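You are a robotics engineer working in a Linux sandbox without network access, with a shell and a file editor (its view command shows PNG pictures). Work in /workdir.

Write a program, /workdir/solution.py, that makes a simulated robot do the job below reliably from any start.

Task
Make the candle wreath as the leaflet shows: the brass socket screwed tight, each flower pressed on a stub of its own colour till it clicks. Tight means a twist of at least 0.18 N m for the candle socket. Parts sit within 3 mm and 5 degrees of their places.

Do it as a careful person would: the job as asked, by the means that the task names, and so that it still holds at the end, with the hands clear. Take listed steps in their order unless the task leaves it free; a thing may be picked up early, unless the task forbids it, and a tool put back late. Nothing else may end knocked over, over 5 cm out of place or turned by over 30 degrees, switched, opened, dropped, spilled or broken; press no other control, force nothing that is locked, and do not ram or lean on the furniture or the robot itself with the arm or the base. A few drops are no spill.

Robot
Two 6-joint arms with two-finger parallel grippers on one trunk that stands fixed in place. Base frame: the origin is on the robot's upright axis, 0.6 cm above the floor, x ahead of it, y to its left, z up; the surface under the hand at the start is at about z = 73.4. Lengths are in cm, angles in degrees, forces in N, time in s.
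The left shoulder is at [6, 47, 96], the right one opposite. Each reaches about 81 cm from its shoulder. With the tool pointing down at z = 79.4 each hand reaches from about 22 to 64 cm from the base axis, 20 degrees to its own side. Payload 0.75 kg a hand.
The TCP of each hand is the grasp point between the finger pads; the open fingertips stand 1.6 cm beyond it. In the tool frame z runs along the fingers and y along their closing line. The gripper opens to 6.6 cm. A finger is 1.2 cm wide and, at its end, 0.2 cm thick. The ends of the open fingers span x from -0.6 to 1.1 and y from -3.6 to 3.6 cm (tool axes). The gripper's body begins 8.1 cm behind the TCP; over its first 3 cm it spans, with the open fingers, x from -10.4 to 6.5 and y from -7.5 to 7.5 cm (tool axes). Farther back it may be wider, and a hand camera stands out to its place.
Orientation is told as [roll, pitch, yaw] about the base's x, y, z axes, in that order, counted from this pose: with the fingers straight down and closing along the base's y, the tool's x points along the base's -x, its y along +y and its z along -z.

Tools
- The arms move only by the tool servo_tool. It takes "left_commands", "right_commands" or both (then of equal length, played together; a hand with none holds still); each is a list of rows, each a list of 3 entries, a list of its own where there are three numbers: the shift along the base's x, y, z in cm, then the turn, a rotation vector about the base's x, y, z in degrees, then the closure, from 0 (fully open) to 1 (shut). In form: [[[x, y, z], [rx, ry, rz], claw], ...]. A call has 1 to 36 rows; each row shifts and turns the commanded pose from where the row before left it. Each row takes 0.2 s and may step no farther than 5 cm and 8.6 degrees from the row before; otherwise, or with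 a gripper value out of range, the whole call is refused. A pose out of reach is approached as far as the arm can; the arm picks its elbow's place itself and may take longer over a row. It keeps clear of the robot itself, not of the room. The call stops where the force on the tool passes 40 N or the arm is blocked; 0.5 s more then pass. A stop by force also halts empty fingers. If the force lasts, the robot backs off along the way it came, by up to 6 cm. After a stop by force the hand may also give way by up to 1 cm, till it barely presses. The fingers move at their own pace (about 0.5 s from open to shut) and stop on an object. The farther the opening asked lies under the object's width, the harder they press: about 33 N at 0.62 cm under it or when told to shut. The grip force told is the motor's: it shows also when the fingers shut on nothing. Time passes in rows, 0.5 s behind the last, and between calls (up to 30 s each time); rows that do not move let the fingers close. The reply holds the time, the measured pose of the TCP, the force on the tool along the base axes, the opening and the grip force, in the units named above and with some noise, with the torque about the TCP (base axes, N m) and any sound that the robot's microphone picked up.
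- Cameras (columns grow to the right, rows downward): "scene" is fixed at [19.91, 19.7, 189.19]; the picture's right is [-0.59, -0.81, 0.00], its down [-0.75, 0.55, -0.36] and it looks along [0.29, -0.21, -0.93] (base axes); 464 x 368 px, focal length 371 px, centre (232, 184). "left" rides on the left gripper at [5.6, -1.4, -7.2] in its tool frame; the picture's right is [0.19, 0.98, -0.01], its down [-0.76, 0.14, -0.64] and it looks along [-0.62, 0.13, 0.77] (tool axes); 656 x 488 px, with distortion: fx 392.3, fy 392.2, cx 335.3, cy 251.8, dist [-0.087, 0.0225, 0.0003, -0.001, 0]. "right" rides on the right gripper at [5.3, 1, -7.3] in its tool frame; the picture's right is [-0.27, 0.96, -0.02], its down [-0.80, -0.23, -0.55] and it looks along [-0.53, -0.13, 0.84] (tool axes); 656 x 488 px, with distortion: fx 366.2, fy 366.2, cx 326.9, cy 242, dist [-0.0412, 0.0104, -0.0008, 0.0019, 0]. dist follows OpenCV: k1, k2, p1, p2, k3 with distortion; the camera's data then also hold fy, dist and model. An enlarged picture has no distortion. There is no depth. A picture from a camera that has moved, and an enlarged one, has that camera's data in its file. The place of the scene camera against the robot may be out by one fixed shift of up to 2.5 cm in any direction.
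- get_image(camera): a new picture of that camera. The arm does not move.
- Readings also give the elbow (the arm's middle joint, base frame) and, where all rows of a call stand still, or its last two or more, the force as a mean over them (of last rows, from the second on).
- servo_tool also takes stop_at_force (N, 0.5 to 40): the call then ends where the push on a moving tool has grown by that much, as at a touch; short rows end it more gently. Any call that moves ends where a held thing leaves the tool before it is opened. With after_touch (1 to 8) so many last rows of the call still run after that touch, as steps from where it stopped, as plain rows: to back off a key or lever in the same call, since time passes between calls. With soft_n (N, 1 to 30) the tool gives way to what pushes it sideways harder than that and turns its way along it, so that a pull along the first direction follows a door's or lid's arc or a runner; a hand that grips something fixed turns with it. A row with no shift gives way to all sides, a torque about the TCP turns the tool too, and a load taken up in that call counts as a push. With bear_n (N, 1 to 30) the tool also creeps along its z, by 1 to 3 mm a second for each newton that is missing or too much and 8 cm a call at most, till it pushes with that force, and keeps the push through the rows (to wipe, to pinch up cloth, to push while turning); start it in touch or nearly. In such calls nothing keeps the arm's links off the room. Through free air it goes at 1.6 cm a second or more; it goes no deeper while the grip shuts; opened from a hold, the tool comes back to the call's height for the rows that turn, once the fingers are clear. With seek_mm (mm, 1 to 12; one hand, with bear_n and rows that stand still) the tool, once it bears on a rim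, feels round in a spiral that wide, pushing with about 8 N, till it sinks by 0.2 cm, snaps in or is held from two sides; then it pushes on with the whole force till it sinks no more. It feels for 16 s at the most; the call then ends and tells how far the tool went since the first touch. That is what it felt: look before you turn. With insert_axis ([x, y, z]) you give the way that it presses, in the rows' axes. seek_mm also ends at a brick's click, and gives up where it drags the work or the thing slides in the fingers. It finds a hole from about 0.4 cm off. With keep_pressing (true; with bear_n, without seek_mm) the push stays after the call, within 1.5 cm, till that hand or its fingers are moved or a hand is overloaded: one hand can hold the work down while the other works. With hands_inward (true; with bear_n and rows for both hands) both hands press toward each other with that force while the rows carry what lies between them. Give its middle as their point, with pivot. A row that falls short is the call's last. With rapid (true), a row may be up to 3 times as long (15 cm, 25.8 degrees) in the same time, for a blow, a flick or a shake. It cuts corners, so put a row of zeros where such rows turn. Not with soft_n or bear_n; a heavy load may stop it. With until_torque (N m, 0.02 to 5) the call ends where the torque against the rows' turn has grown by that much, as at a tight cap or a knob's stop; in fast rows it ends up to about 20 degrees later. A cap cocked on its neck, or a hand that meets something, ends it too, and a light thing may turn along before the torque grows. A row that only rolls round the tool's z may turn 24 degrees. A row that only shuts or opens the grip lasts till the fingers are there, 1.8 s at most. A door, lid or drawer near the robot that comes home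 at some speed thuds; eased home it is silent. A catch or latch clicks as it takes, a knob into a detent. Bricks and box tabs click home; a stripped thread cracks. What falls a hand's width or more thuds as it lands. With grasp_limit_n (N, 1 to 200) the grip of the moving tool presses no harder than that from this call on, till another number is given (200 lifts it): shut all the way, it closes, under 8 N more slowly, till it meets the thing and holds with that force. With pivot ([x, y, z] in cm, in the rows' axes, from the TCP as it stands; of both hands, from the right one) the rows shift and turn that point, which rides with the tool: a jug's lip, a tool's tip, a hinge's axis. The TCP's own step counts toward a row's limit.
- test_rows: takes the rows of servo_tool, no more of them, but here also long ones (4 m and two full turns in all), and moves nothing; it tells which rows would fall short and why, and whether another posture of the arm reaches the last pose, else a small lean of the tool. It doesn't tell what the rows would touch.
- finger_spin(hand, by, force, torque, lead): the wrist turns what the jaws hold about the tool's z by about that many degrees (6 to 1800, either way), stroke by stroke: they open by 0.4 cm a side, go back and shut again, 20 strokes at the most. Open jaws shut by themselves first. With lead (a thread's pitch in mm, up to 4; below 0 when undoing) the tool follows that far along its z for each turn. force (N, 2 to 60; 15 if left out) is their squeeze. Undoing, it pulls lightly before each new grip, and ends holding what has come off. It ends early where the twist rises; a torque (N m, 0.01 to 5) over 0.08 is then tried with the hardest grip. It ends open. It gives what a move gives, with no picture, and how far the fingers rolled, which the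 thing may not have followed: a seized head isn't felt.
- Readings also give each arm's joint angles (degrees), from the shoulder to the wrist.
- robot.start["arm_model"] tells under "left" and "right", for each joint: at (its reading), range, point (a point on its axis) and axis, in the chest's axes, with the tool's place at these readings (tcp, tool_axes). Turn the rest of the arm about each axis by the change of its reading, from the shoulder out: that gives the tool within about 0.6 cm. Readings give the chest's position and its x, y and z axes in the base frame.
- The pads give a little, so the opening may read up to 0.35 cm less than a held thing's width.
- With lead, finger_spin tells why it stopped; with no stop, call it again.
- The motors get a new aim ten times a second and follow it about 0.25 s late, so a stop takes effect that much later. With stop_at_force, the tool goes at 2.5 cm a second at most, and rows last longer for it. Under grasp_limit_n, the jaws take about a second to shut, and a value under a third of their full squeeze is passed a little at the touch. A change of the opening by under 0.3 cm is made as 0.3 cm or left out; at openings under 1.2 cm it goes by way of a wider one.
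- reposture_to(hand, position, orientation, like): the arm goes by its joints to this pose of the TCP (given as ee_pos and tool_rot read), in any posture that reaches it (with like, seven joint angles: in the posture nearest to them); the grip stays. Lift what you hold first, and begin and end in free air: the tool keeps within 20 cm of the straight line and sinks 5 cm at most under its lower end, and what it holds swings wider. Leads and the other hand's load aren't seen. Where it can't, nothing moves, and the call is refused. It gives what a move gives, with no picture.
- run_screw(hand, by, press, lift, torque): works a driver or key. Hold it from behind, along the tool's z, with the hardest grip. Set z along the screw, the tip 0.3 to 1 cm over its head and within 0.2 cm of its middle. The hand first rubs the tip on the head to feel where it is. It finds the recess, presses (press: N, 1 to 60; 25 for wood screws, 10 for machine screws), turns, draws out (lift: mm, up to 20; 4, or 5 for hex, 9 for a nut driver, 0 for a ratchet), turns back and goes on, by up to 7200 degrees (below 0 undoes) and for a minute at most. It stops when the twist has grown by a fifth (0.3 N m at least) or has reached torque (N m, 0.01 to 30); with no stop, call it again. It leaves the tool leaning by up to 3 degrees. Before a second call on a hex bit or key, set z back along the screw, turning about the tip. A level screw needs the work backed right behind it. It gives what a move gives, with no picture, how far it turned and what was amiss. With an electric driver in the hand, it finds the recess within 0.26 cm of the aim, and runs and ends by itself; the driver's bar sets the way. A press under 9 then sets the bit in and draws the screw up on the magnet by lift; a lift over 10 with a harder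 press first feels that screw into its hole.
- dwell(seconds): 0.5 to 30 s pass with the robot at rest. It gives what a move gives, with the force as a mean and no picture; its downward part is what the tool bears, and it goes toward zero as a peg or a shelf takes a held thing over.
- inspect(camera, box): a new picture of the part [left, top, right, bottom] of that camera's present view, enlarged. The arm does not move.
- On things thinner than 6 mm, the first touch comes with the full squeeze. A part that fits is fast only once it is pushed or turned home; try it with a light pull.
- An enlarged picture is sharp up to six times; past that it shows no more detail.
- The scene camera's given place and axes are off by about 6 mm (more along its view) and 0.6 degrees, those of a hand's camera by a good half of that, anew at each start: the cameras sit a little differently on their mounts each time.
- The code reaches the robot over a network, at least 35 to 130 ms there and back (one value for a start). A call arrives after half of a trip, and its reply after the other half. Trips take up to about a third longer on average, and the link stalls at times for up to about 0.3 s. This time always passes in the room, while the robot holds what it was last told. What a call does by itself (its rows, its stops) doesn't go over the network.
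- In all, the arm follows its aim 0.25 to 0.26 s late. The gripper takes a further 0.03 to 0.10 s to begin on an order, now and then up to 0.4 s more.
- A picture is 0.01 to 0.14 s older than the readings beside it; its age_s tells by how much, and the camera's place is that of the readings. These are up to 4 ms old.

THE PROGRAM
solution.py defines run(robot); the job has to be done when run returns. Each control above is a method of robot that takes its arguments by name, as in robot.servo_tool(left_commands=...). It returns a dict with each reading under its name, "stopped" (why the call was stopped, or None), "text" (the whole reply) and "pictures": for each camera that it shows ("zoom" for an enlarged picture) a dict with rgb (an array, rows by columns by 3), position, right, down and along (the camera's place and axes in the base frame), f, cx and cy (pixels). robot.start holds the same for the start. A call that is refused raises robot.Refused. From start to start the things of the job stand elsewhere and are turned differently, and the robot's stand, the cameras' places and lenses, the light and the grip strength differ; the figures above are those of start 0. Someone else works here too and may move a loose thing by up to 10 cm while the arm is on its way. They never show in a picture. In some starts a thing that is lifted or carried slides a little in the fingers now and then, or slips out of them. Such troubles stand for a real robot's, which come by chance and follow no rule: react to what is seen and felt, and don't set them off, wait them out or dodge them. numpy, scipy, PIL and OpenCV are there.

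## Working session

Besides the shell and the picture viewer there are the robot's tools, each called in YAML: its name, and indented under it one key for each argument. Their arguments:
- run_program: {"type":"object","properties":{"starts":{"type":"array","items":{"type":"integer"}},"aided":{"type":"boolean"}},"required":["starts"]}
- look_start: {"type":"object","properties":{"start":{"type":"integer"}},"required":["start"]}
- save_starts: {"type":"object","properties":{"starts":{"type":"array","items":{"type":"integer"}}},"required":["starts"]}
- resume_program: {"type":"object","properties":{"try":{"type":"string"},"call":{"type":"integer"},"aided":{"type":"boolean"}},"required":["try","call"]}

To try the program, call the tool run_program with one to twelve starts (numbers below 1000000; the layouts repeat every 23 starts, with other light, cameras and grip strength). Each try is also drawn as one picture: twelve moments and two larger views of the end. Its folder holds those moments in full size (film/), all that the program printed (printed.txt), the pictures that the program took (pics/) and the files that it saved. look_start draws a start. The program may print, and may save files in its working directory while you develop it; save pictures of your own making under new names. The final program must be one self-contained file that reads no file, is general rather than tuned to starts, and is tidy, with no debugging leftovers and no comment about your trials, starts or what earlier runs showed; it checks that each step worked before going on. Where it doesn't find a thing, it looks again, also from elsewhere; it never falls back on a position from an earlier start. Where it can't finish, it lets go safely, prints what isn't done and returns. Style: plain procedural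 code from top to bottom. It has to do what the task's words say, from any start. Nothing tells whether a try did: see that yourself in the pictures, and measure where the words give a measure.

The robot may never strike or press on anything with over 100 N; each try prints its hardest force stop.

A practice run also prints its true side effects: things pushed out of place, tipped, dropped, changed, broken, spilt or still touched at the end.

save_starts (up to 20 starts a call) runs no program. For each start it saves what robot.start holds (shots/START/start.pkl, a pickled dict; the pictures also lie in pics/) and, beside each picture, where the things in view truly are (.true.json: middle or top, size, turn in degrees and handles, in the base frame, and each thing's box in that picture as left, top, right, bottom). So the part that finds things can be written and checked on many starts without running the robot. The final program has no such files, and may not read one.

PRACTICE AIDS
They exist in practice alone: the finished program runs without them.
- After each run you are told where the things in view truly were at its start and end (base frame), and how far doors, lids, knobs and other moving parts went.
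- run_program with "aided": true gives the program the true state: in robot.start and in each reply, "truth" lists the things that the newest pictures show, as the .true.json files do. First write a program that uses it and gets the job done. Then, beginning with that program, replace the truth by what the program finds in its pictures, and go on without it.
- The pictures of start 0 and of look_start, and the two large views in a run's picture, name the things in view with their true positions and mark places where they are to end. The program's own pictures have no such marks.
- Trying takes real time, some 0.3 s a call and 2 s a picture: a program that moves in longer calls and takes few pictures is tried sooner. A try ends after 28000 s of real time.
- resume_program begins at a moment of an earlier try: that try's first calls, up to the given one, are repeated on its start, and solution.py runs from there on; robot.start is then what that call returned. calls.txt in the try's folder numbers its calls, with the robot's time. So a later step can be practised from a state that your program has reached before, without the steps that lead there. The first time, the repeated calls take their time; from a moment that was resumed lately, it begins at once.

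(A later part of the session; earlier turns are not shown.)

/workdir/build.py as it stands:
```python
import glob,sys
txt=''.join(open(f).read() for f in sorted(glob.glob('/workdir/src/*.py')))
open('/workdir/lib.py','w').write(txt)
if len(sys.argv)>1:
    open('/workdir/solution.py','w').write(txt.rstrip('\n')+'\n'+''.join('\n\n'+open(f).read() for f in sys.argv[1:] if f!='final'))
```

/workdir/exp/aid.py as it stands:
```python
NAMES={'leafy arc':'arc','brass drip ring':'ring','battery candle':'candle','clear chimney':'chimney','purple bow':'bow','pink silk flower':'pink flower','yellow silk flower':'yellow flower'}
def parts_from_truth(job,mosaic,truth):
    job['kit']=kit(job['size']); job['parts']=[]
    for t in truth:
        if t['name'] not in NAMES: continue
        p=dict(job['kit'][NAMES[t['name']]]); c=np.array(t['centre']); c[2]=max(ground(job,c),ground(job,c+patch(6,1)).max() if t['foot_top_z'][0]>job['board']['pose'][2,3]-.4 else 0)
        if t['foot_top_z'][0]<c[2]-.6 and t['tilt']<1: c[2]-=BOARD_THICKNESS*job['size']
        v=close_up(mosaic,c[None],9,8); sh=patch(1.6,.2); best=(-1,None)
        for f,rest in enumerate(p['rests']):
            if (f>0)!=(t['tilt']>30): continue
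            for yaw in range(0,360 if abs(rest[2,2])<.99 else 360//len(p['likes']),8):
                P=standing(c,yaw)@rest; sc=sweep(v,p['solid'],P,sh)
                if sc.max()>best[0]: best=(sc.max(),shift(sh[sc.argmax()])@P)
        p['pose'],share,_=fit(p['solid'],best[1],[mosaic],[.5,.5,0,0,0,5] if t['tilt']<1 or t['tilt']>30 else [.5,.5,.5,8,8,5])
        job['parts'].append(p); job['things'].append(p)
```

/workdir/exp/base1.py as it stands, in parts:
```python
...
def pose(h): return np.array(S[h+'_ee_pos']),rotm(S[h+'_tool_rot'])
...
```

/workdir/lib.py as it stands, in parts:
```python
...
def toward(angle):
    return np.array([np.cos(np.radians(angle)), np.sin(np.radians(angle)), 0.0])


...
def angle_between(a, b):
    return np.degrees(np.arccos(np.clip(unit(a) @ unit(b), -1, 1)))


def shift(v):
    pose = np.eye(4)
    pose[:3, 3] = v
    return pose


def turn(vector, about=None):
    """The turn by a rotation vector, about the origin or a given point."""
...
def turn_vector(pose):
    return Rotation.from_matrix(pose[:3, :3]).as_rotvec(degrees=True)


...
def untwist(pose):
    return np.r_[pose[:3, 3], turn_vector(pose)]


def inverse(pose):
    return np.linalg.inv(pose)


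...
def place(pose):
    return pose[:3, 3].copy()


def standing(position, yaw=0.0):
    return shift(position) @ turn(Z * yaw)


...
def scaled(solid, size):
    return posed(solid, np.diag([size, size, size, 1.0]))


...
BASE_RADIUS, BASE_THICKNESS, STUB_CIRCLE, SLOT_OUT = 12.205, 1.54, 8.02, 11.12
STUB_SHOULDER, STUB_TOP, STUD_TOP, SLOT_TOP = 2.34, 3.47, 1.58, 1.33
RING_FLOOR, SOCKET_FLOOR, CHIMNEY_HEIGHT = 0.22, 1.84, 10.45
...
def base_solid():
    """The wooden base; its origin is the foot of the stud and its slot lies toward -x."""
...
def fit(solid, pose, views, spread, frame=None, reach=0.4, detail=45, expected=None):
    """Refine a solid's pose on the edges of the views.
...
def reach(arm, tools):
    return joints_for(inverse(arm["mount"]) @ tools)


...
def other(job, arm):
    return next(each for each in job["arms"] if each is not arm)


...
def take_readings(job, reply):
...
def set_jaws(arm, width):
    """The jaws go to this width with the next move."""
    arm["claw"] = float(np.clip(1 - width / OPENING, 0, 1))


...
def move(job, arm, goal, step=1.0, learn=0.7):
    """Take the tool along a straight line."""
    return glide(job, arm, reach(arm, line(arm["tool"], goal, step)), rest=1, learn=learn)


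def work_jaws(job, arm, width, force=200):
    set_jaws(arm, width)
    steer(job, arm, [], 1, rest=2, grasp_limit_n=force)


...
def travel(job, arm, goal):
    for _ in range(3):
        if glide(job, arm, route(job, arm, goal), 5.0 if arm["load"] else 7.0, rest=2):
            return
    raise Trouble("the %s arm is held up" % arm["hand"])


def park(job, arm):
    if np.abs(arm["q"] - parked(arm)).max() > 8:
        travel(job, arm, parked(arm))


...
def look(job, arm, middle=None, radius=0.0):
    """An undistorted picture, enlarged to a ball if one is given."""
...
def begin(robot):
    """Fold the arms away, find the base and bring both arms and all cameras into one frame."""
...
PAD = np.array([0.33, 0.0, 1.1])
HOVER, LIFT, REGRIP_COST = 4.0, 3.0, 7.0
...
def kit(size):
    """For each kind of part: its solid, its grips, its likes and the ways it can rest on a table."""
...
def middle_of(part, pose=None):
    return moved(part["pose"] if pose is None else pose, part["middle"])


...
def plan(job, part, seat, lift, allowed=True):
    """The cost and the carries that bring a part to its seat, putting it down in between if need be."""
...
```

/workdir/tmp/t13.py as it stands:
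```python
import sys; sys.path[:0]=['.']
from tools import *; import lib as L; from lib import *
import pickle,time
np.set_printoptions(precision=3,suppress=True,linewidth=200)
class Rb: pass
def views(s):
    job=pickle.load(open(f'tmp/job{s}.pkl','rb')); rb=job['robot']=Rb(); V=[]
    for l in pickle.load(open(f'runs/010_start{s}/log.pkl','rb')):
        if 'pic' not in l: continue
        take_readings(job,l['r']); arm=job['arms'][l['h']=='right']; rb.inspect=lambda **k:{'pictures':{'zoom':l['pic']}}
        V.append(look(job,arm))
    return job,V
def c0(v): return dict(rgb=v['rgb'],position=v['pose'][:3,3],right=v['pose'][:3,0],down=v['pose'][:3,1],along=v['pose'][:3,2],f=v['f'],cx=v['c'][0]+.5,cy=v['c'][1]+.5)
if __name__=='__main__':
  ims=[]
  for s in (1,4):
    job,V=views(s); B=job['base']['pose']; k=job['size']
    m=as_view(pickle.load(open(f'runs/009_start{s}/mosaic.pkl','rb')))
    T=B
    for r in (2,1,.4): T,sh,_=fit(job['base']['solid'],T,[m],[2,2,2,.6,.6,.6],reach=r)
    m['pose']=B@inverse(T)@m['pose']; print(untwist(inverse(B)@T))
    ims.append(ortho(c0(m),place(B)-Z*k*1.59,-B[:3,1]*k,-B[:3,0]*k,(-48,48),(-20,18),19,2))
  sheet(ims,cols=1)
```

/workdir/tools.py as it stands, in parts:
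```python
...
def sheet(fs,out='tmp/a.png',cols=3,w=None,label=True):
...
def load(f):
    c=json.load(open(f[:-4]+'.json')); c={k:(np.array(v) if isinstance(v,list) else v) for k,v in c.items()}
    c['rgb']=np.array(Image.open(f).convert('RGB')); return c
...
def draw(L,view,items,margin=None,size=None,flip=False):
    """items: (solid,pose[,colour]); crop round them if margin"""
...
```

```bash
cd /workdir
cat > exp/dev.py <<'E'
import pickle,time,os
np.set_printoptions(precision=2,suppress=True,linewidth=200)
LOG=[]
class Counted:
    def __init__(s,r,n=0): s.r=r; s.n=n; s.start=r.start; s.Refused=r.Refused
    def __getattr__(s,k):
        def f(**a):
            s.n+=1; r=getattr(s.r,k)(**a)
            for l in r['text'].split('\n'):
                if k not in('inspect','get_image') and not l.startswith(('t:','left_','right_','chest','left joints','right joints','truth')): print('      #%d'%s.n,l[:300])
            return r
        return f
def checkpoint(job,name):
    pickle.dump((dict(job,robot=None),job['robot'].n),open(name+'.pkl','wb')); print('CHECKPOINT',name,job['robot'].n,'t',job['reply']['t'])
def restore(robot,path):
    job,n=pickle.load(open(path,'rb')); job['robot']=Counted(robot,n); take_readings(job,robot.start); return job
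def note(label,view,*things):
    LOG.append((label,dict(view,rgb=cv2.imencode('.png',view['rgb'])[1]),[(t['kind'],t['pose'].copy()) for t in things]))
def dump(job): pickle.dump((job['size'],LOG),open('log.pkl','wb'))
E
cat > exp/e15.py <<'E'
def unspun(part,pose):
    return pose@turn(-Z*turn_vector(inverse(part['pose'])@pose)[2]) if len(part['likes'])>12 else pose
def see_load(job,arm,label):
    p=arm['load']; v=look(job,arm,middle_of(p),p['radius']+1); fr=arm['tool']@shift(PAD)
    P,sh,c=fit(p['solid'],p['pose'],[v],[.3,.1,.3,2,6,2],fr,reach=.5); P=unspun(p,P)
    print('  held',label,untwist(inverse(fr)@P@inverse(p['pose'])@fr),sh,'w',arm['width'],job['reply'][arm['hand']+'_finger_force'])
    p['pose']=P; arm['grip']=inverse(arm['tool'])@P; note(label,v,p,job['base'])
def step(job,arm,T,learn=.7):
    move(job,arm,T,learn=learn); print('     ',untwist(arm['tool'])[:3]-place(T),turn_vector(arm['tool']@inverse(T)),arm['force'])
def fetch(job,p,c,force):
    arm=c['arm']; park(job,other(job,arm)); set_jaws(arm,c['wide']); grip=inverse(p['pose'])@c['take']
    travel(job,arm,reach(arm,c['take']@shift(-Z*HOVER)))
    v=look(job,arm,middle_of(p),p['radius']+1); P,sh,_=fit(p['solid'],p['pose'],[v],[.5,.5,.08,.3,.3,3],reach=.6); P=unspun(p,P)
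    print(p['kind'],arm['hand'],'tilt',angle_between(c['take'][:3,2],-Z),'seen',untwist(inverse(p['pose'])@P),sh); p['pose']=P; note('hover',v,p)
    for b in (1.5,.6,0): move(job,arm,P@grip@shift(-Z*b))
    print('  at',untwist(inverse(P@grip)@arm['tool'])); T=arm['tool']
    work_jaws(job,arm,0,force); print('  shut',untwist(inverse(T)@arm['tool']),arm['width'],c['width'])
    arm['load'],arm['grip']=p,inverse(arm['tool'])@P
    move(job,arm,shift(Z*LIFT)@arm['tool']); see_load(job,arm,'lifted')
    return c['give']@inverse(grip)
def give(job,c,goal,entry,over=.4):
    arm=c['arm']; p=arm['load']
    travel(job,arm,reach(arm,shift(Z*c['lift'])@goal@inverse(arm['grip']))); see_load(job,arm,'over')
    T=goal@inverse(arm['grip'])
    for up in (1.0,.6,.25): step(job,arm,shift(Z*(entry+up))@T)
    if entry: see_load(job,arm,'entry')
    for up in np.arange(entry-.1,-over,-max(.35,entry/6)): step(job,arm,shift(Z*up)@T,0)
    see_load(job,arm,'down'); print('  off seat',untwist(inverse(goal)@p['pose']))
    work_jaws(job,arm,c['loose']); arm['load']=None
    move(job,arm,arm['tool']@shift(-Z*HOVER))
    v=look(job,arm,middle_of(p),p['radius']+1); P,sh,_=fit(p['solid'],p['pose'],[v],[.5,.5,.5,3,3,3],reach=.6); p['pose']=unspun(p,P); note('left',v,p,job['base'])
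    print('  left',untwist(inverse(goal)@p['pose']),sh)
def do(job,parts,seats,lift,entry,force,over=.4):
    best=min([(plan(job,p,s,lift),p,s) for p in parts for s in seats],key=lambda x:x[0][0]); p,s=best[1:]
    for _ in range(3):
        ch=plan(job,p,s,lift)[1]; goal=fetch(job,p,ch[0],force); give(job,ch[0],goal,entry if len(ch)==1 else 0,over if len(ch)==1 else .4)
        if len(ch)==1: return
def run(robot):
    job,mosaic=begin(Counted(robot)); truth=job['robot'].get_image(camera='scene')['truth']; parts_from_truth(job,mosaic,truth); job['mosaic']=mosaic
    k=job['size']; B=job['base']['pose']
    if abs(B[1,3]+11.2)<.7:
        p=dict(job['kit']['socket'],pose=B@shift(np.array([3.8,28.2,-BASE_THICKNESS])*k))
        p['pose']=max([fit(p['solid'],p['pose']@turn(Z*y),[mosaic],[1,1,0,0,0,5],reach=1) for y in (0,10,20)],key=lambda f:f[1][0])[0]; job['parts'].append(p); job['things'].append(p)
    checkpoint(job,'a'); print(os.getcwd(),os.path.exists('/workdir/runs/014_start4/close.pkl'))
    of=lambda kd:[p for p in job['parts'] if kd in p['kind']]
    try:
        do(job,of('ring'),[B],3,STUD_TOP*k,15)
        do(job,of('arc'),[B@standing(toward(225)*STUB_CIRCLE*k,225)],4.8,STUB_SHOULDER*k,15)
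        do(job,of('pink'),[B@shift((toward(202.5)*STUB_CIRCLE+Z*STUB_SHOULDER)*k)],2.6,(STUB_TOP-STUB_SHOULDER)*k,15,1.5)
        do(job,of('yellow'),[B@shift((toward(247.5)*STUB_CIRCLE+Z*STUB_SHOULDER)*k)],2.6,(STUB_TOP-STUB_SHOULDER)*k,200,2.5)
        do(job,of('bow'),[B@standing(-X*SLOT_OUT*k,90)],3,SLOT_TOP*k,15,1)
        do(job,of('chimney'),[B@shift(Z*RING_FLOOR)],4,1.05,15)
    finally: dump(job)
E
python3 build.py exp/dev.py exp/aid.py exp/e15.py
```

```text
(no output)
```

run_program:
  starts: [4]
  aided: true

```text
start 4: the program crashed; ended at 295 s after 189 calls; force stops 0; side effects: none; picture: runs/015_start4/film.png
truly, at the start (base frame, cm): leafy arc middle [47.9, 34.1, 75.9], turned 180.0 degrees; leafy arc middle [61.9, 8.6, 77.0], turned -124.0 degrees; leafy arc middle [60.9, -29.9, 77.0], turned -91.0 degrees; leafy arc middle [66.8, -43.9, 77.0], turned 141.0 degrees; brass drip ring middle [45.8, 14.6, 76.5], turned -29.0 degrees; battery candle middle [36.4, -42.0, 78.6], turned 36.0 degrees; clear chimney middle [45.2, -44.4, 80.9], turned 90.0 degrees; purple bow middle [61.0, 34.3, 77.1], turned -79.0 degrees; pink silk flower middle [41.7, -31.9, 77.4], turned 80.0 degrees; yellow silk flower middle [36.5, -4.7, 76.4], turned -54.0 degrees; pink silk flower middle [38.8, 25.8, 76.4], turned 0.0 degrees; yellow silk flower middle [50.8, -32.1, 77.4], turned 115.0 degrees; pink silk flower middle [71.4, 30.2, 76.4], turned -136.0 degrees; yellow silk flower middle [49.2, -55.5, 76.4], turned 63.0 degrees; pink silk flower middle [69.7, 19.0, 76.4], turned -22.0 degrees; yellow silk flower middle [49.6, 8.6, 77.4], turned -30.0 degrees
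truly, at the end (base frame, cm): leafy arc middle [47.9, 34.1, 75.9], turned 180.0 degrees; leafy arc middle [62.0, 8.6, 77.0], turned -124.0 degrees; leafy arc middle [48.5, -15.5, 78.5], turned 135.0 degrees; leafy arc middle [66.8, -43.9, 77.0], turned 141.0 degrees; brass drip ring middle [53.5, -10.8, 78.0], turned -111.0 degrees; battery candle middle [36.4, -42.0, 78.6], turned 36.0 degrees; clear chimney middle [45.2, -44.4, 80.9], turned 90.0 degrees; purple bow middle [38.2, -9.1, 76.2], turned -154.0 degrees; pink silk flower middle [50.0, -13.5, 79.4], turned 92.0 degrees; yellow silk flower middle [30.9, -6.7, 76.6], turned 2.0 degrees; pink silk flower middle [38.8, 25.8, 76.4], turned 0.0 degrees; yellow silk flower middle [50.8, -32.1, 77.4], turned 115.0 degrees; pink silk flower middle [71.4, 30.2, 76.4], turned -136.0 degrees; yellow silk flower middle [56.1, -14.3, 78.9], turned -103.0 degrees; pink silk flower middle [69.7, 19.0, 76.4], turned -22.0 degrees; yellow silk flower middle [49.6, 8.6, 77.4], turned -30.0 degrees
 22.9]
  held down [-0.37 -0.01  0.43 -1.53 13.82 -0.64] [0.26] w 2.62 31.0
  off seat [ 1.28 -0.36  0.01  4.55 10.02  0.26]
  left [ 0.2  -0.91 -2.35  5.88  9.53 -0.36] [0.28]
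bow left tilt 37.50000000000162 seen [-0.16  0.01  0.07  0.01 -0.29 -0.43] [0.74]
  at [ 0.02 -0.02 -0.05  0.36 -0.02  0.07]
  shut [-0.08  0.22  0.04 -0.4   0.08  0.  ] 1.14 1.1327523961207764
  held lifted [ 0.01  0.19 -0.07  0.42  0.26 -0.02] [0.68] w 1.14 13.2
  held over [ 0.    0.02 -0.01 -0.11  0.18 -0.51] [0.7] w 1.14 12.9
      [0.33 0.1  0.21] [-0.15 -0.03  0.34] [ 2.1 -2.2  3. ]
      [ 0.01  0.18 -0.34] [0.4  0.4  0.29] [ 1.8 -2.7  1.5]
      [-0.07 -0.01  0.09] [-0.02  0.19 -0.13] [-5.7  8.1  2.1]
  held entry [-0.03  0.    0.03  0.13 -0.29  0.16] [0.7] w 1.14 13.0
      [ 0.03 -0.08  0.27] [-0.35 -0.18 -0.22] [-2.3  3.3  2. ]
      [ 0.06 -0.11  0.62] [-0.45 -0.17 -0.12] [-2.9  3.6  5. ]
      [ 0.16 -0.28  0.95] [-1.08 -0.5   0.3 ] [ 3.1 -2.8  8.9]
      [ 0.16 -0.35  1.29] [-1.51 -0.77  0.15] [ 4.1 -4.6 11. ]
      [ 0.19 -0.48  1.64] [-1.74 -1.06  0.3 ] [-5.1  7.1  9.6]
      [ 0.21 -0.68  1.98] [-2.16 -1.25  0.3 ] [ 0.5 -0.3  9.1]
      [ 0.22 -0.75  2.33] [-2.55 -1.13  0.44] [-4.3  5.1 11.6]
  held down [ 0.01 -0.   -0.07 -0.19  3.03 -0.37] [0.71] w 1.14 12.9
  off seat [-0.76 -0.32  1.45 -1.09 -0.21  0.71]
  left [-0.38  0.39  0.25  6.13  0.9   1.44] [0.23]
Traceback (most recent call last):
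  File "solution.py", line 1152, in run
    do(job,of('chimney'),[B@shift(Z*RING_FLOOR)],4,1.05,15)
    ~~^^^^^^^^^^^^^^^^^^^^^^^^^^^^^^^^^^^^^^^^^^^^^^^^^^^^^
  File "solution.py", line 1136, in do
    ch=plan(job,p,s,lift)[1]; goal=fetch(job,p,ch[0],force); give(job,ch[0],goal,entry if len(ch)==1 else 0,over if len(ch)==1 else .4)
                                   ~~~~~^^^^^^^^^^^^^^^^^^^
  File "solution.py", line 1112, in fetch
    travel(job,arm,reach(arm,c['take']@shift(-Z*HOVER)))
    ~~~~~~^^^^^^^^^^^^^^^^^^^^^^^^^^^^^^^^^^^^^^^^^^^^^^
  File "solution.py", line 712, in travel
    if glide(job, arm, route(job, arm, goal), 5.0 if arm["load"] else 7.0, rest=2):
                       ~~~~~^^^^^^^^^^^^^^^^
  File "solution.py", line 707, in route
    raise Trouble("no free way for the %s arm" % arm["hand"])
<run_path>.Trouble: no free way for the right arm
```

```bash
cd /workdir; head -130 runs/015_start4/printed.txt | cut -c1-160; cat > show.py <<'E'
import sys; sys.path[:0]=['.','tmp']
from t13 import *
def logof(run):
    k,LOG=pickle.load(open(f'runs/{run}/log.pkl','rb'))
    for l in LOG: l[1]['rgb']=cv2.imdecode(l[1]['rgb'],1)
    return k,LOG
if __name__=='__main__':
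    k,LOG=logof(sys.argv[1]); K=kit(k); K['base']={'solid':scaled(base_solid(),k)}
    idx=eval('np.r_[%s]'%sys.argv[2]) if len(sys.argv)>2 else range(len(LOG)); ims=[]
    cols=int(sys.argv[3]) if len(sys.argv)>3 else 5
    for i in idx:
        lab,v,th=LOG[i]; im=draw(L,v,[(K[a]['solid'],b,(0,255,255) if a!='base' else (255,0,0)) for a,b in th],flip=True)
        cv2.putText(im,'%d %s'%(i,lab),(20,30),0,1,(255,255,255),2); ims.append(im)
    sheet(ims,cols=cols,w=min(656,1650//cols),label=False)
E
python3 show.py 015_start4 0:35 7
```

```text
CHECKPOINT a 58 t 114.4
/workdir/runs/015_start4 True
ring right tilt 44.99999999999786 seen [ 0.08 -0.05  0.07  0.06  0.19 -0.  ] [0.85]
  at [-0.03  0.05 -0.02  0.09 -0.01 -0.11]
  shut [ 0.05  0.01  0.06 -0.24  0.01 -0.14] 5.36 5.4844095178847585
  held lifted [ 0.03  0.04 -0.07  0.07  0.46 -0.07] [0.78] w 5.36 12.8
  held over [-0.01 -0.    0.02  0.01 -0.38 -0.01] [0.81] w 5.36 12.8
      [-0.07  0.17  0.26] [ 0.05 -0.33  0.19] [0.8 1.2 1.6]
      [-0.04 -0.03 -0.19] [-0.07  0.2  -0.14] [-8.  -9.2  1.6]
      [-0.02 -0.08 -0.06] [-0.25  0.19 -0.08] [-2.4 -2.6  1.9]
  held entry [-0.    0.    0.   -0.05 -0.02  0.05] [0.82] w 5.36 12.3
      [-0.06 -0.07 -0.11] [-0.55  0.24 -0.05] [-5.6 -7.   2.7]
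      [-0.06 -0.08  0.01] [-0.37  0.26 -0.1 ] [-3.1 -2.6  3.1]
      [-0.05 -0.09  0.03] [-0.41  0.18 -0.09] [-5.4 -6.7  3.1]
      [-0.03 -0.08  0.08] [-0.41  0.18 -0.08] [-5.8 -5.2  3.5]
      [-0.06 -0.06  0.15] [-0.41  0.19 -0.07] [-5.9 -7.1  4.4]
      [ 0.07 -0.01  0.44] [-0.44 -0.47  0.13] [-0.9  3.7  7.8]
  held down [ 0.   -0.01 -0.02 -0.04  1.48  0.04] [0.74] w 5.36 12.8
  off seat [ 0.02  0.05  0.1  -0.59  0.59  0.13]
  left [ 0.03  0.05  0.08 -0.26  0.15  0.11] [0.78]
arc right tilt 7.500000000003326 seen [-0.03  0.03  0.09 -0.02  0.05  0.16] [0.75]
  at [ 0.07 -0.01  0.05 -0.12 -0.06  0.04]
  shut [-0.04 -0.23  0.01  0.6  -0.12  0.  ] 3.38 3.417136394964342
  held lifted [ 0.01 -0.29 -0.05 -0.51  0.3  -0.05] [0.83] w 3.38 15.9
  held over [-0.01 -0.    0.01  0.33 -0.13  0.1 ] [0.76] w 3.38 16.2
      [0.06 0.03 0.39] [-0.16  0.04 -0.11] [2.6 1.  2.1]
      [-0.02  0.02  0.37] [-0.02  0.05  0.02] [0.9 0.2 2.4]
      [-0.01  0.06  0.03] [-0.01  0.07  0.15] [1.  1.1 2.1]
  held entry [-0.   -0.    0.    0.18 -0.02 -0.05] [0.76] w 3.38 15.8
      [-0.04  0.05 -0.04] [-0.01  0.21  0.15] [-0.1  1.1  2.2]
      [-0.03  0.   -0.21] [-0.06 -0.14  0.11] [1.4 1.6 1.6]
      [0.06 0.02 0.04] [ 0.09 -0.27  0.04] [-2.7 -1.1  2.2]
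      [0.06 0.06 0.18] [ 0.09 -0.27  0.15] [-0.9  0.5  4.5]
      [0.08 0.   0.06] [ 0.38 -0.25  0.1 ] [0.8 0.7 2.9]
      [0.06 0.09 0.11] [ 0.17 -0.33  0.1 ] [-1.7  0.   3.5]
      [0.08 0.04 0.29] [ 0.18 -0.47  0.12] [-1.6 -1.4  6.9]
  held down [ 0.01 -0.   -0.01 -0.12  0.56 -0.08] [0.71] w 3.38 16.2
  off seat [-0.1   0.02  0.19 -0.35  0.39  0.24]
  left [-0.03  0.01  0.19 -0.41  0.25  0.14] [0.71]
pink flower right tilt 0.0 seen [ 0.03  0.04  0.09 -0.02 -0.09 -0.  ] [0.47]
  at [-0.03  0.03  0.02 -0.17 -0.06  0.09]
  shut [ 0.05 -0.03  0.06  0.11  0.2   0.  ] 3.08 3.492653221372394
  held lifted [-0.24  0.01  0.46 -2.47  3.18 -0.  ] [0.34] w 2.85 13.7
  held over [-0.12  0.02  0.19 -0.37 -0.86  0.06] [0.25] w 2.85 14.5
      [-0.02 -0.06 -0.12] [-0.09  0.23  0.11] [-7.9 -5.4  0.6]
      [ 0.02 -0.02  0.1 ] [ 0.13  0.01 -0.27] [2.9 1.2 1.9]
      [-0.03  0.02  0.18] [ 0.07 -0.47  0.05] [1.2 1.2 1.7]
  held entry [ 0.07 -0.04 -0.08 -0.7   0.35  0.01] [0.27] w 2.85 14.4
      [ 0.03 -0.08  0.08] [-0.   -0.11  0.06] [-2.7 -2.9  2.6]
      [0.11 0.01 0.15] [ 0.14 -0.24  0.18] [-1.2 -1.   2.5]
      [ 0.09 -0.    0.19] [ 0.   -0.1   0.18] [-3.  -3.5  4.8]
      [ 0.09 -0.    0.53] [ 0.01 -0.1   0.08] [-0.8 -2.5 10.6]
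      [0.14 0.03 0.86] [ 0.08 -0.31  0.19] [-4.7 -4.5 14.4]
      [0.27 0.1  1.18] [ 0.37 -0.59  0.1 ] [-2.5 -3.3 15. ]
      [0.51 0.29 1.46] [ 0.94 -1.29  0.23] [ 0.2 -0.6 15.6]
      [0.71 0.43 1.66] [ 1.31 -1.77  0.25] [ 3.5  1.4 16.5]
  held down [-0.46 -0.12  0.55 -1.04 -3.7   0.27] [0.33] w 2.85 15.1
  off seat [ 1.55  0.1  -0.22  2.84 -4.97  0.27]
  left [ 0.14 -0.04 -2.18  4.72 -4.73  0.27] [0.19]
yellow flower right tilt 0.0 seen [-0.01  0.08  0.08  0.07 -0.09 -0.  ] [0.46]
  at [ 0.06 -0.02  0.01  0.02  0.13  0.02]
  shut [-0.01 -0.05  0.05 -0.1   0.01 -0.  ] 2.62 3.492653221372394
  held lifted [-0.19  0.09  0.29 -2.23  0.43 -0.  ] [0.31] w 2.62 31.5
  held over [-0.05 -0.02  0.06 -0.38  0.27 -0.01] [0.31] w 2.62 31.5
      [ 0.1  -0.02  0.14] [ 0.15  0.2  -0.15] [ 8.1  5.9 -0.9]
      [ 0.1  -0.02  0.03] [ 0.14 -0.16 -0.01] [-1.3 -0.7  1.6]
      [ 0.05 -0.05  0.14] [ 0.15 -0.15  0.  ] [0.7 0.4 3.3]
  held entry [ 0.04  0.   -0.07 -0.3   0.82 -0.03] [0.31] w 2.62 30.7
      [ 0.04  0.01 -0.05] [-0.15 -0.22  0.12] [ 0.4 -1.   2. ]
      [0.07 0.   0.23] [-0.27 -0.41  0.03] [ 3.2  1.9 11. ]
      [ 0.07 -0.    0.57] [-0.08 -0.53  0.14] [-5.9 -3.6 12.2]
      [0.07 0.01 0.92] [-0.08 -0.53  0.14] [-6.2 -4.1 13.8]
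      [0.19 0.05 1.24] [ 0.02 -0.69  0.24] [-6.1 -2.9 17.9]
      [0.33 0.15 1.59] [ 0.38 -1.29  0.37] [-3.  -3.2 20.7]
      [0.51 0.24 1.86] [ 0.86 -1.7   0.3 ] [-3.8 -1.6 20.8]
      [0.63 0.32 2.17] [ 0.85 -2.07  0.  ] [-7.  -3.9 22.1]
      [0.87 0.44 2.43] [ 1.15 -2.59  0.03] [-5.  -1.8 22.8]
      [1.2  0.58 2.54] [ 1.84 -3.33  0.18] [ 5.6  3.  22.9]
  held down [-0.37 -0.01  0.43 -1.53 13.82 -0.64] [0.26] w 2.62 31.0
  off seat [ 1.28 -0.36  0.01  4.55 10.02  0.26]
  left [ 0.2  -0.91 -2.35  5.88  9.53 -0.36] [0.28]
bow left tilt 37.50000000000162 seen [-0.16  0.01  0.07  0.01 -0.29 -0.43] [0.74]
  at [ 0.02 -0.02 -0.05  0.36 -0.02  0.07]
  shut [-0.08  0.22  0.04 -0.4   0.08  0.  ] 1.14 1.1327523961207764
  held lifted [ 0.01  0.19 -0.07  0.42  0.26 -0.02] [0.68] w 1.14 13.2
  held over [ 0.    0.02 -0.01 -0.11  0.18 -0.51] [0.7] w 1.14 12.9
      [0.33 0.1  0.21] [-0.15 -0.03  0.34] [ 2.1 -2.2  3. ]
      [ 0.01  0.18 -0.34] [0.4  0.4  0.29] [ 1.8 -2.7  1.5]
      [-0.07 -0.01  0.09] [-0.02  0.19 -0.13] [-5.7  8.1  2.1]
  held entry [-0.03  0.    0.03  0.13 -0.29  0.16] [0.7] w 1.14 13.0
      [ 0.03 -0.08  0.27] [-0.35 -0.18 -0.22] [-2.3  3.3  2. ]
      [ 0.06 -0.11  0.62] [-0.45 -0.17 -0.12] [-2.9  3.6  5. ]
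      [ 0.16 -0.28  0.95] [-1.08 -0.5   0.3 ] [ 3.1 -2.8  8.9]
      [ 0.16 -0.35  1.29] [-1.51 -0.77  0.15] [ 4.1 -4.6 11. ]
      [ 0.19 -0.48  1.64] [-1.74 -1.06  0.3 ] [-5.1  7.1  9.6]
      [ 0.21 -0.68  1.98] [-2.16 -1.25  0.3 ] [ 0.5 -0.3  9.1]
      [ 0.22 -0.75  2.33] [-2.55 -1.13  0.44] [-4.3  5.1 11.6]
  held down [ 0.01 -0.   -0.07 -0.19  3.03 -0.37] [0.71] w 1.14 12.9
  off seat [-0.76 -0.32  1.45 -1.09 -0.21  0.71]
  left [-0.38  0.39  0.25  6.13  0.9   1.44] [0.23]
Traceback (most recent call last):
  File "solution.py", line 1152, in run
    do(job,of('chimney'),[B@shift(Z*RING_FLOOR)],4,1.05,15)
    ~~^^^^^^^^^^^^^^^^^^^^^^^^^^^^^^^^^^^^^^^^^^^^^^^^^^^^^
  File "solution.py", line 1136, in do
    ch=plan(job,p,s,lift)[1]; goal=fetch(job,p,ch[0],force); give(job,ch[0],goal,entry if len(ch)==1 else 0,over if len(ch)==1 else .4)
                                   ~~~~~^^^^^^^^^^^^^^^^^^^
  File "solution.py", line 1112, in fetch
    travel(job,arm,reach(arm,c['take']@shift(-Z*HOVER)))
    ~~~~~~^^^^^^^^^^^^^^^^^^^^^^^^^^^^^^^^^^^^^^^^^^^^^^
  File "solution.py", line 712, in travel
    if glide(job, arm, route(job, arm, goal), 5.0 if arm["load"] else 7.0, rest=2):
                       ~~~~~^^^^^^^^^^^^^^^^
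  File "solution.py", line 707, in route
    raise Trouble("no free way for the %s arm" % arm["hand"])
<run_path>.Trouble: no free way for the right armTraceback (most recent call last):
  File "/workdir/show.py", line 12, in <module>
    lab,v,th=LOG[i]; im=draw(L,v,[(K[a]['solid'],b,(0,255,255) if a!='base' else (255,0,0)) for a,b in th],flip=True)
             ~~~^^^
IndexError: list index out of range
```

View /workdir/tmp/a.png

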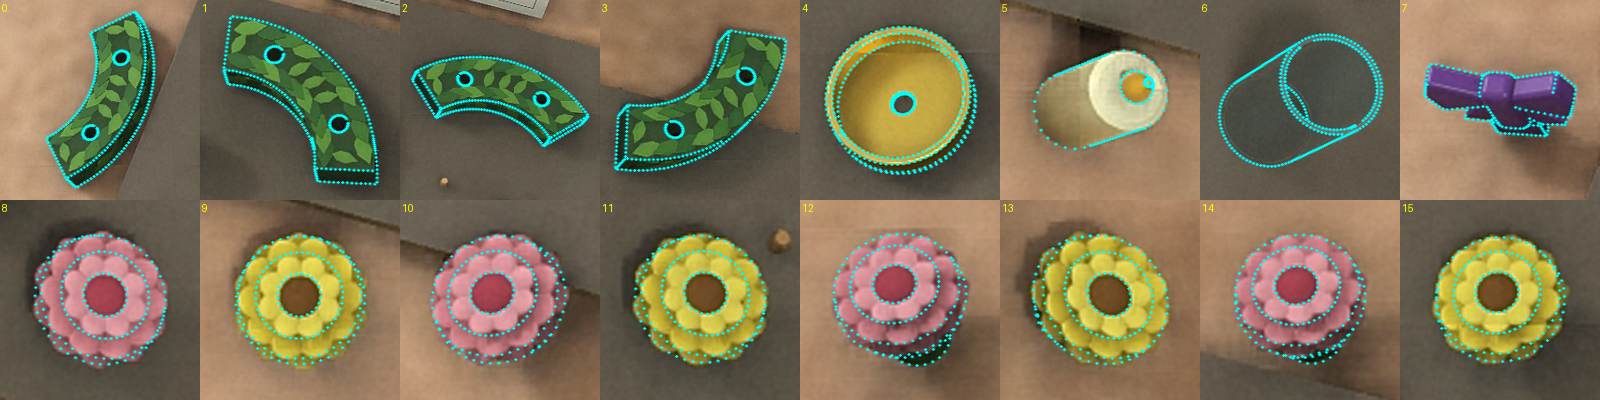

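```bash
cd /workdir && python3 show.py 015_start4 3,5,9,11,12,13,15,16,17,19,21,22,24,25,27,28 4
```

```text
(no output)
```

View /workdir/tmp/a.png

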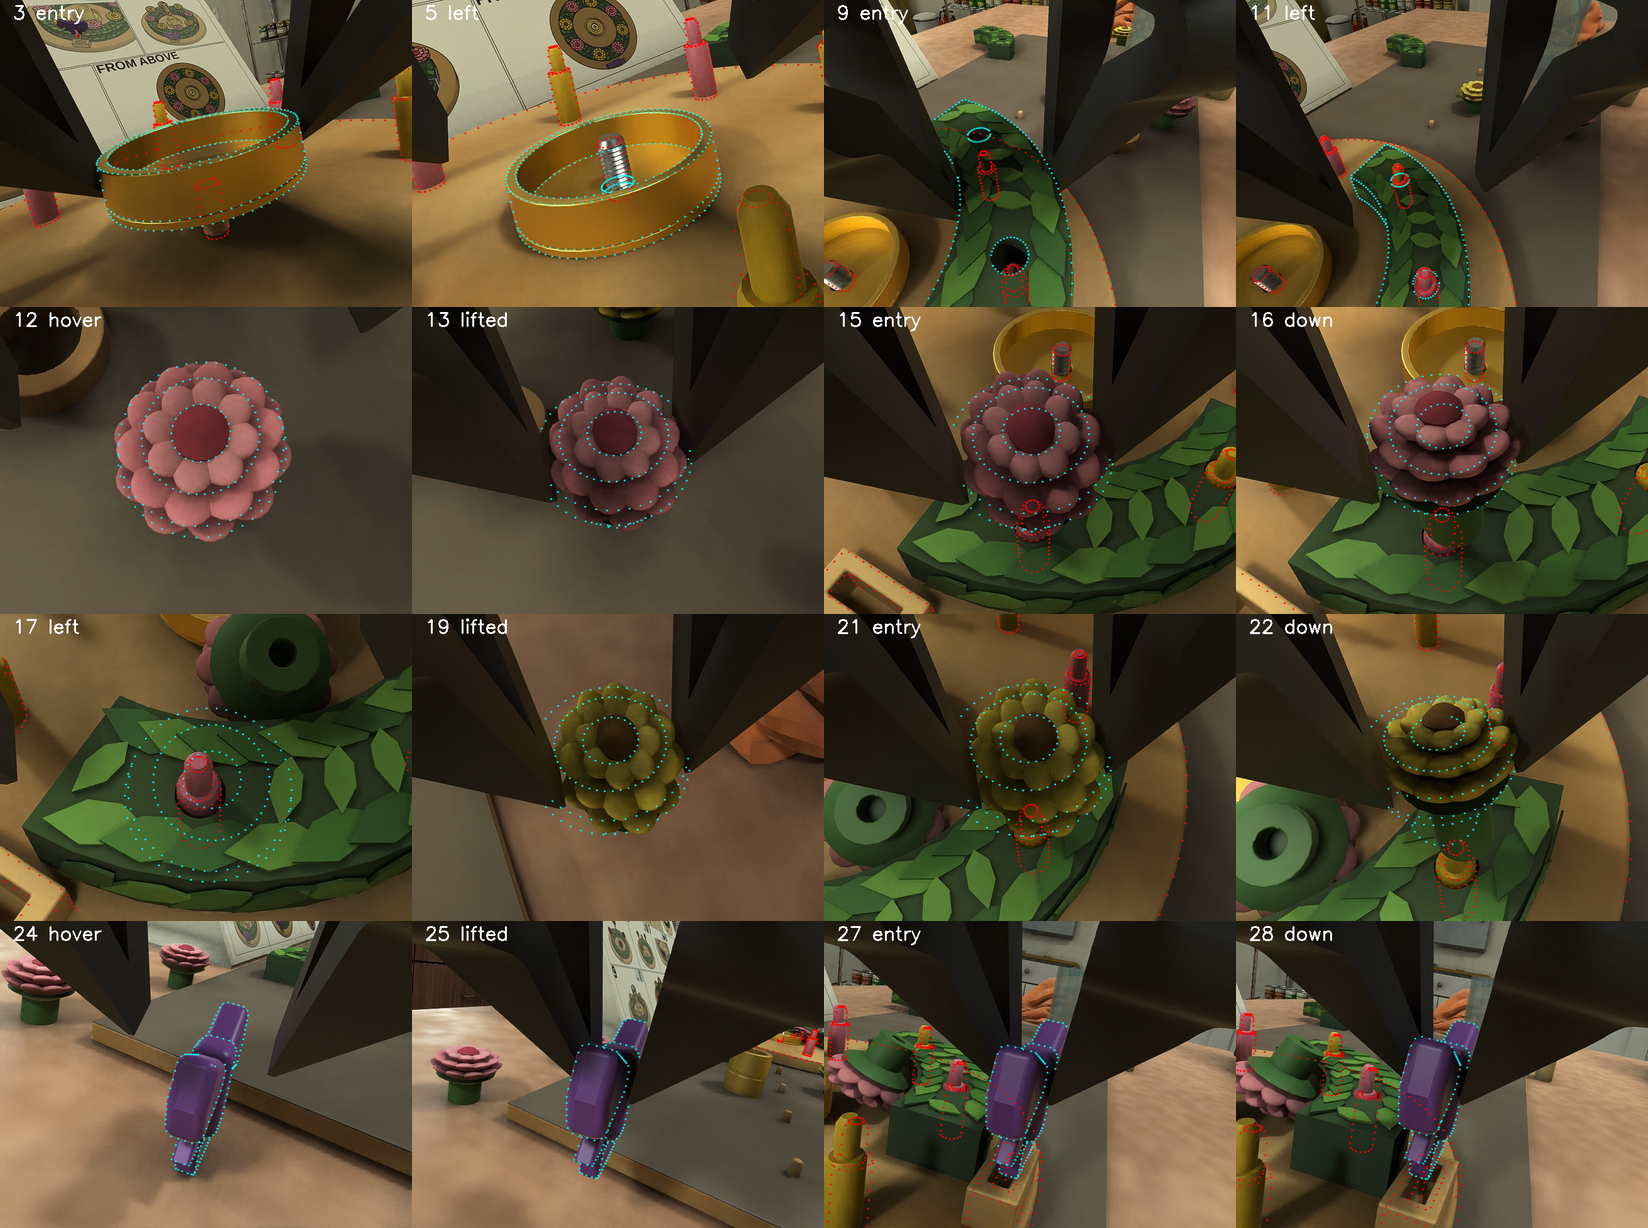

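```bash
cd /workdir
cat > tmp/t21.py <<'E'
import sys; sys.path[:0]=['.','tmp']
from show import *
k,LOG=logof('015_start4')
g=lambda i:((LOG[i][1]['rgb'][::-1,::-1]/255)**.55*255).astype(np.uint8)
sheet([g(13)[60:400,150:520],g(19)[60:400,150:520],g(16)[80:420,150:520],g(22)[100:440,150:520],g(17)[:340,250:620],g(28)[250:488,200:460]],cols=3,w=550)
E
python3 tmp/t21.py
```

```text
(no output)
```

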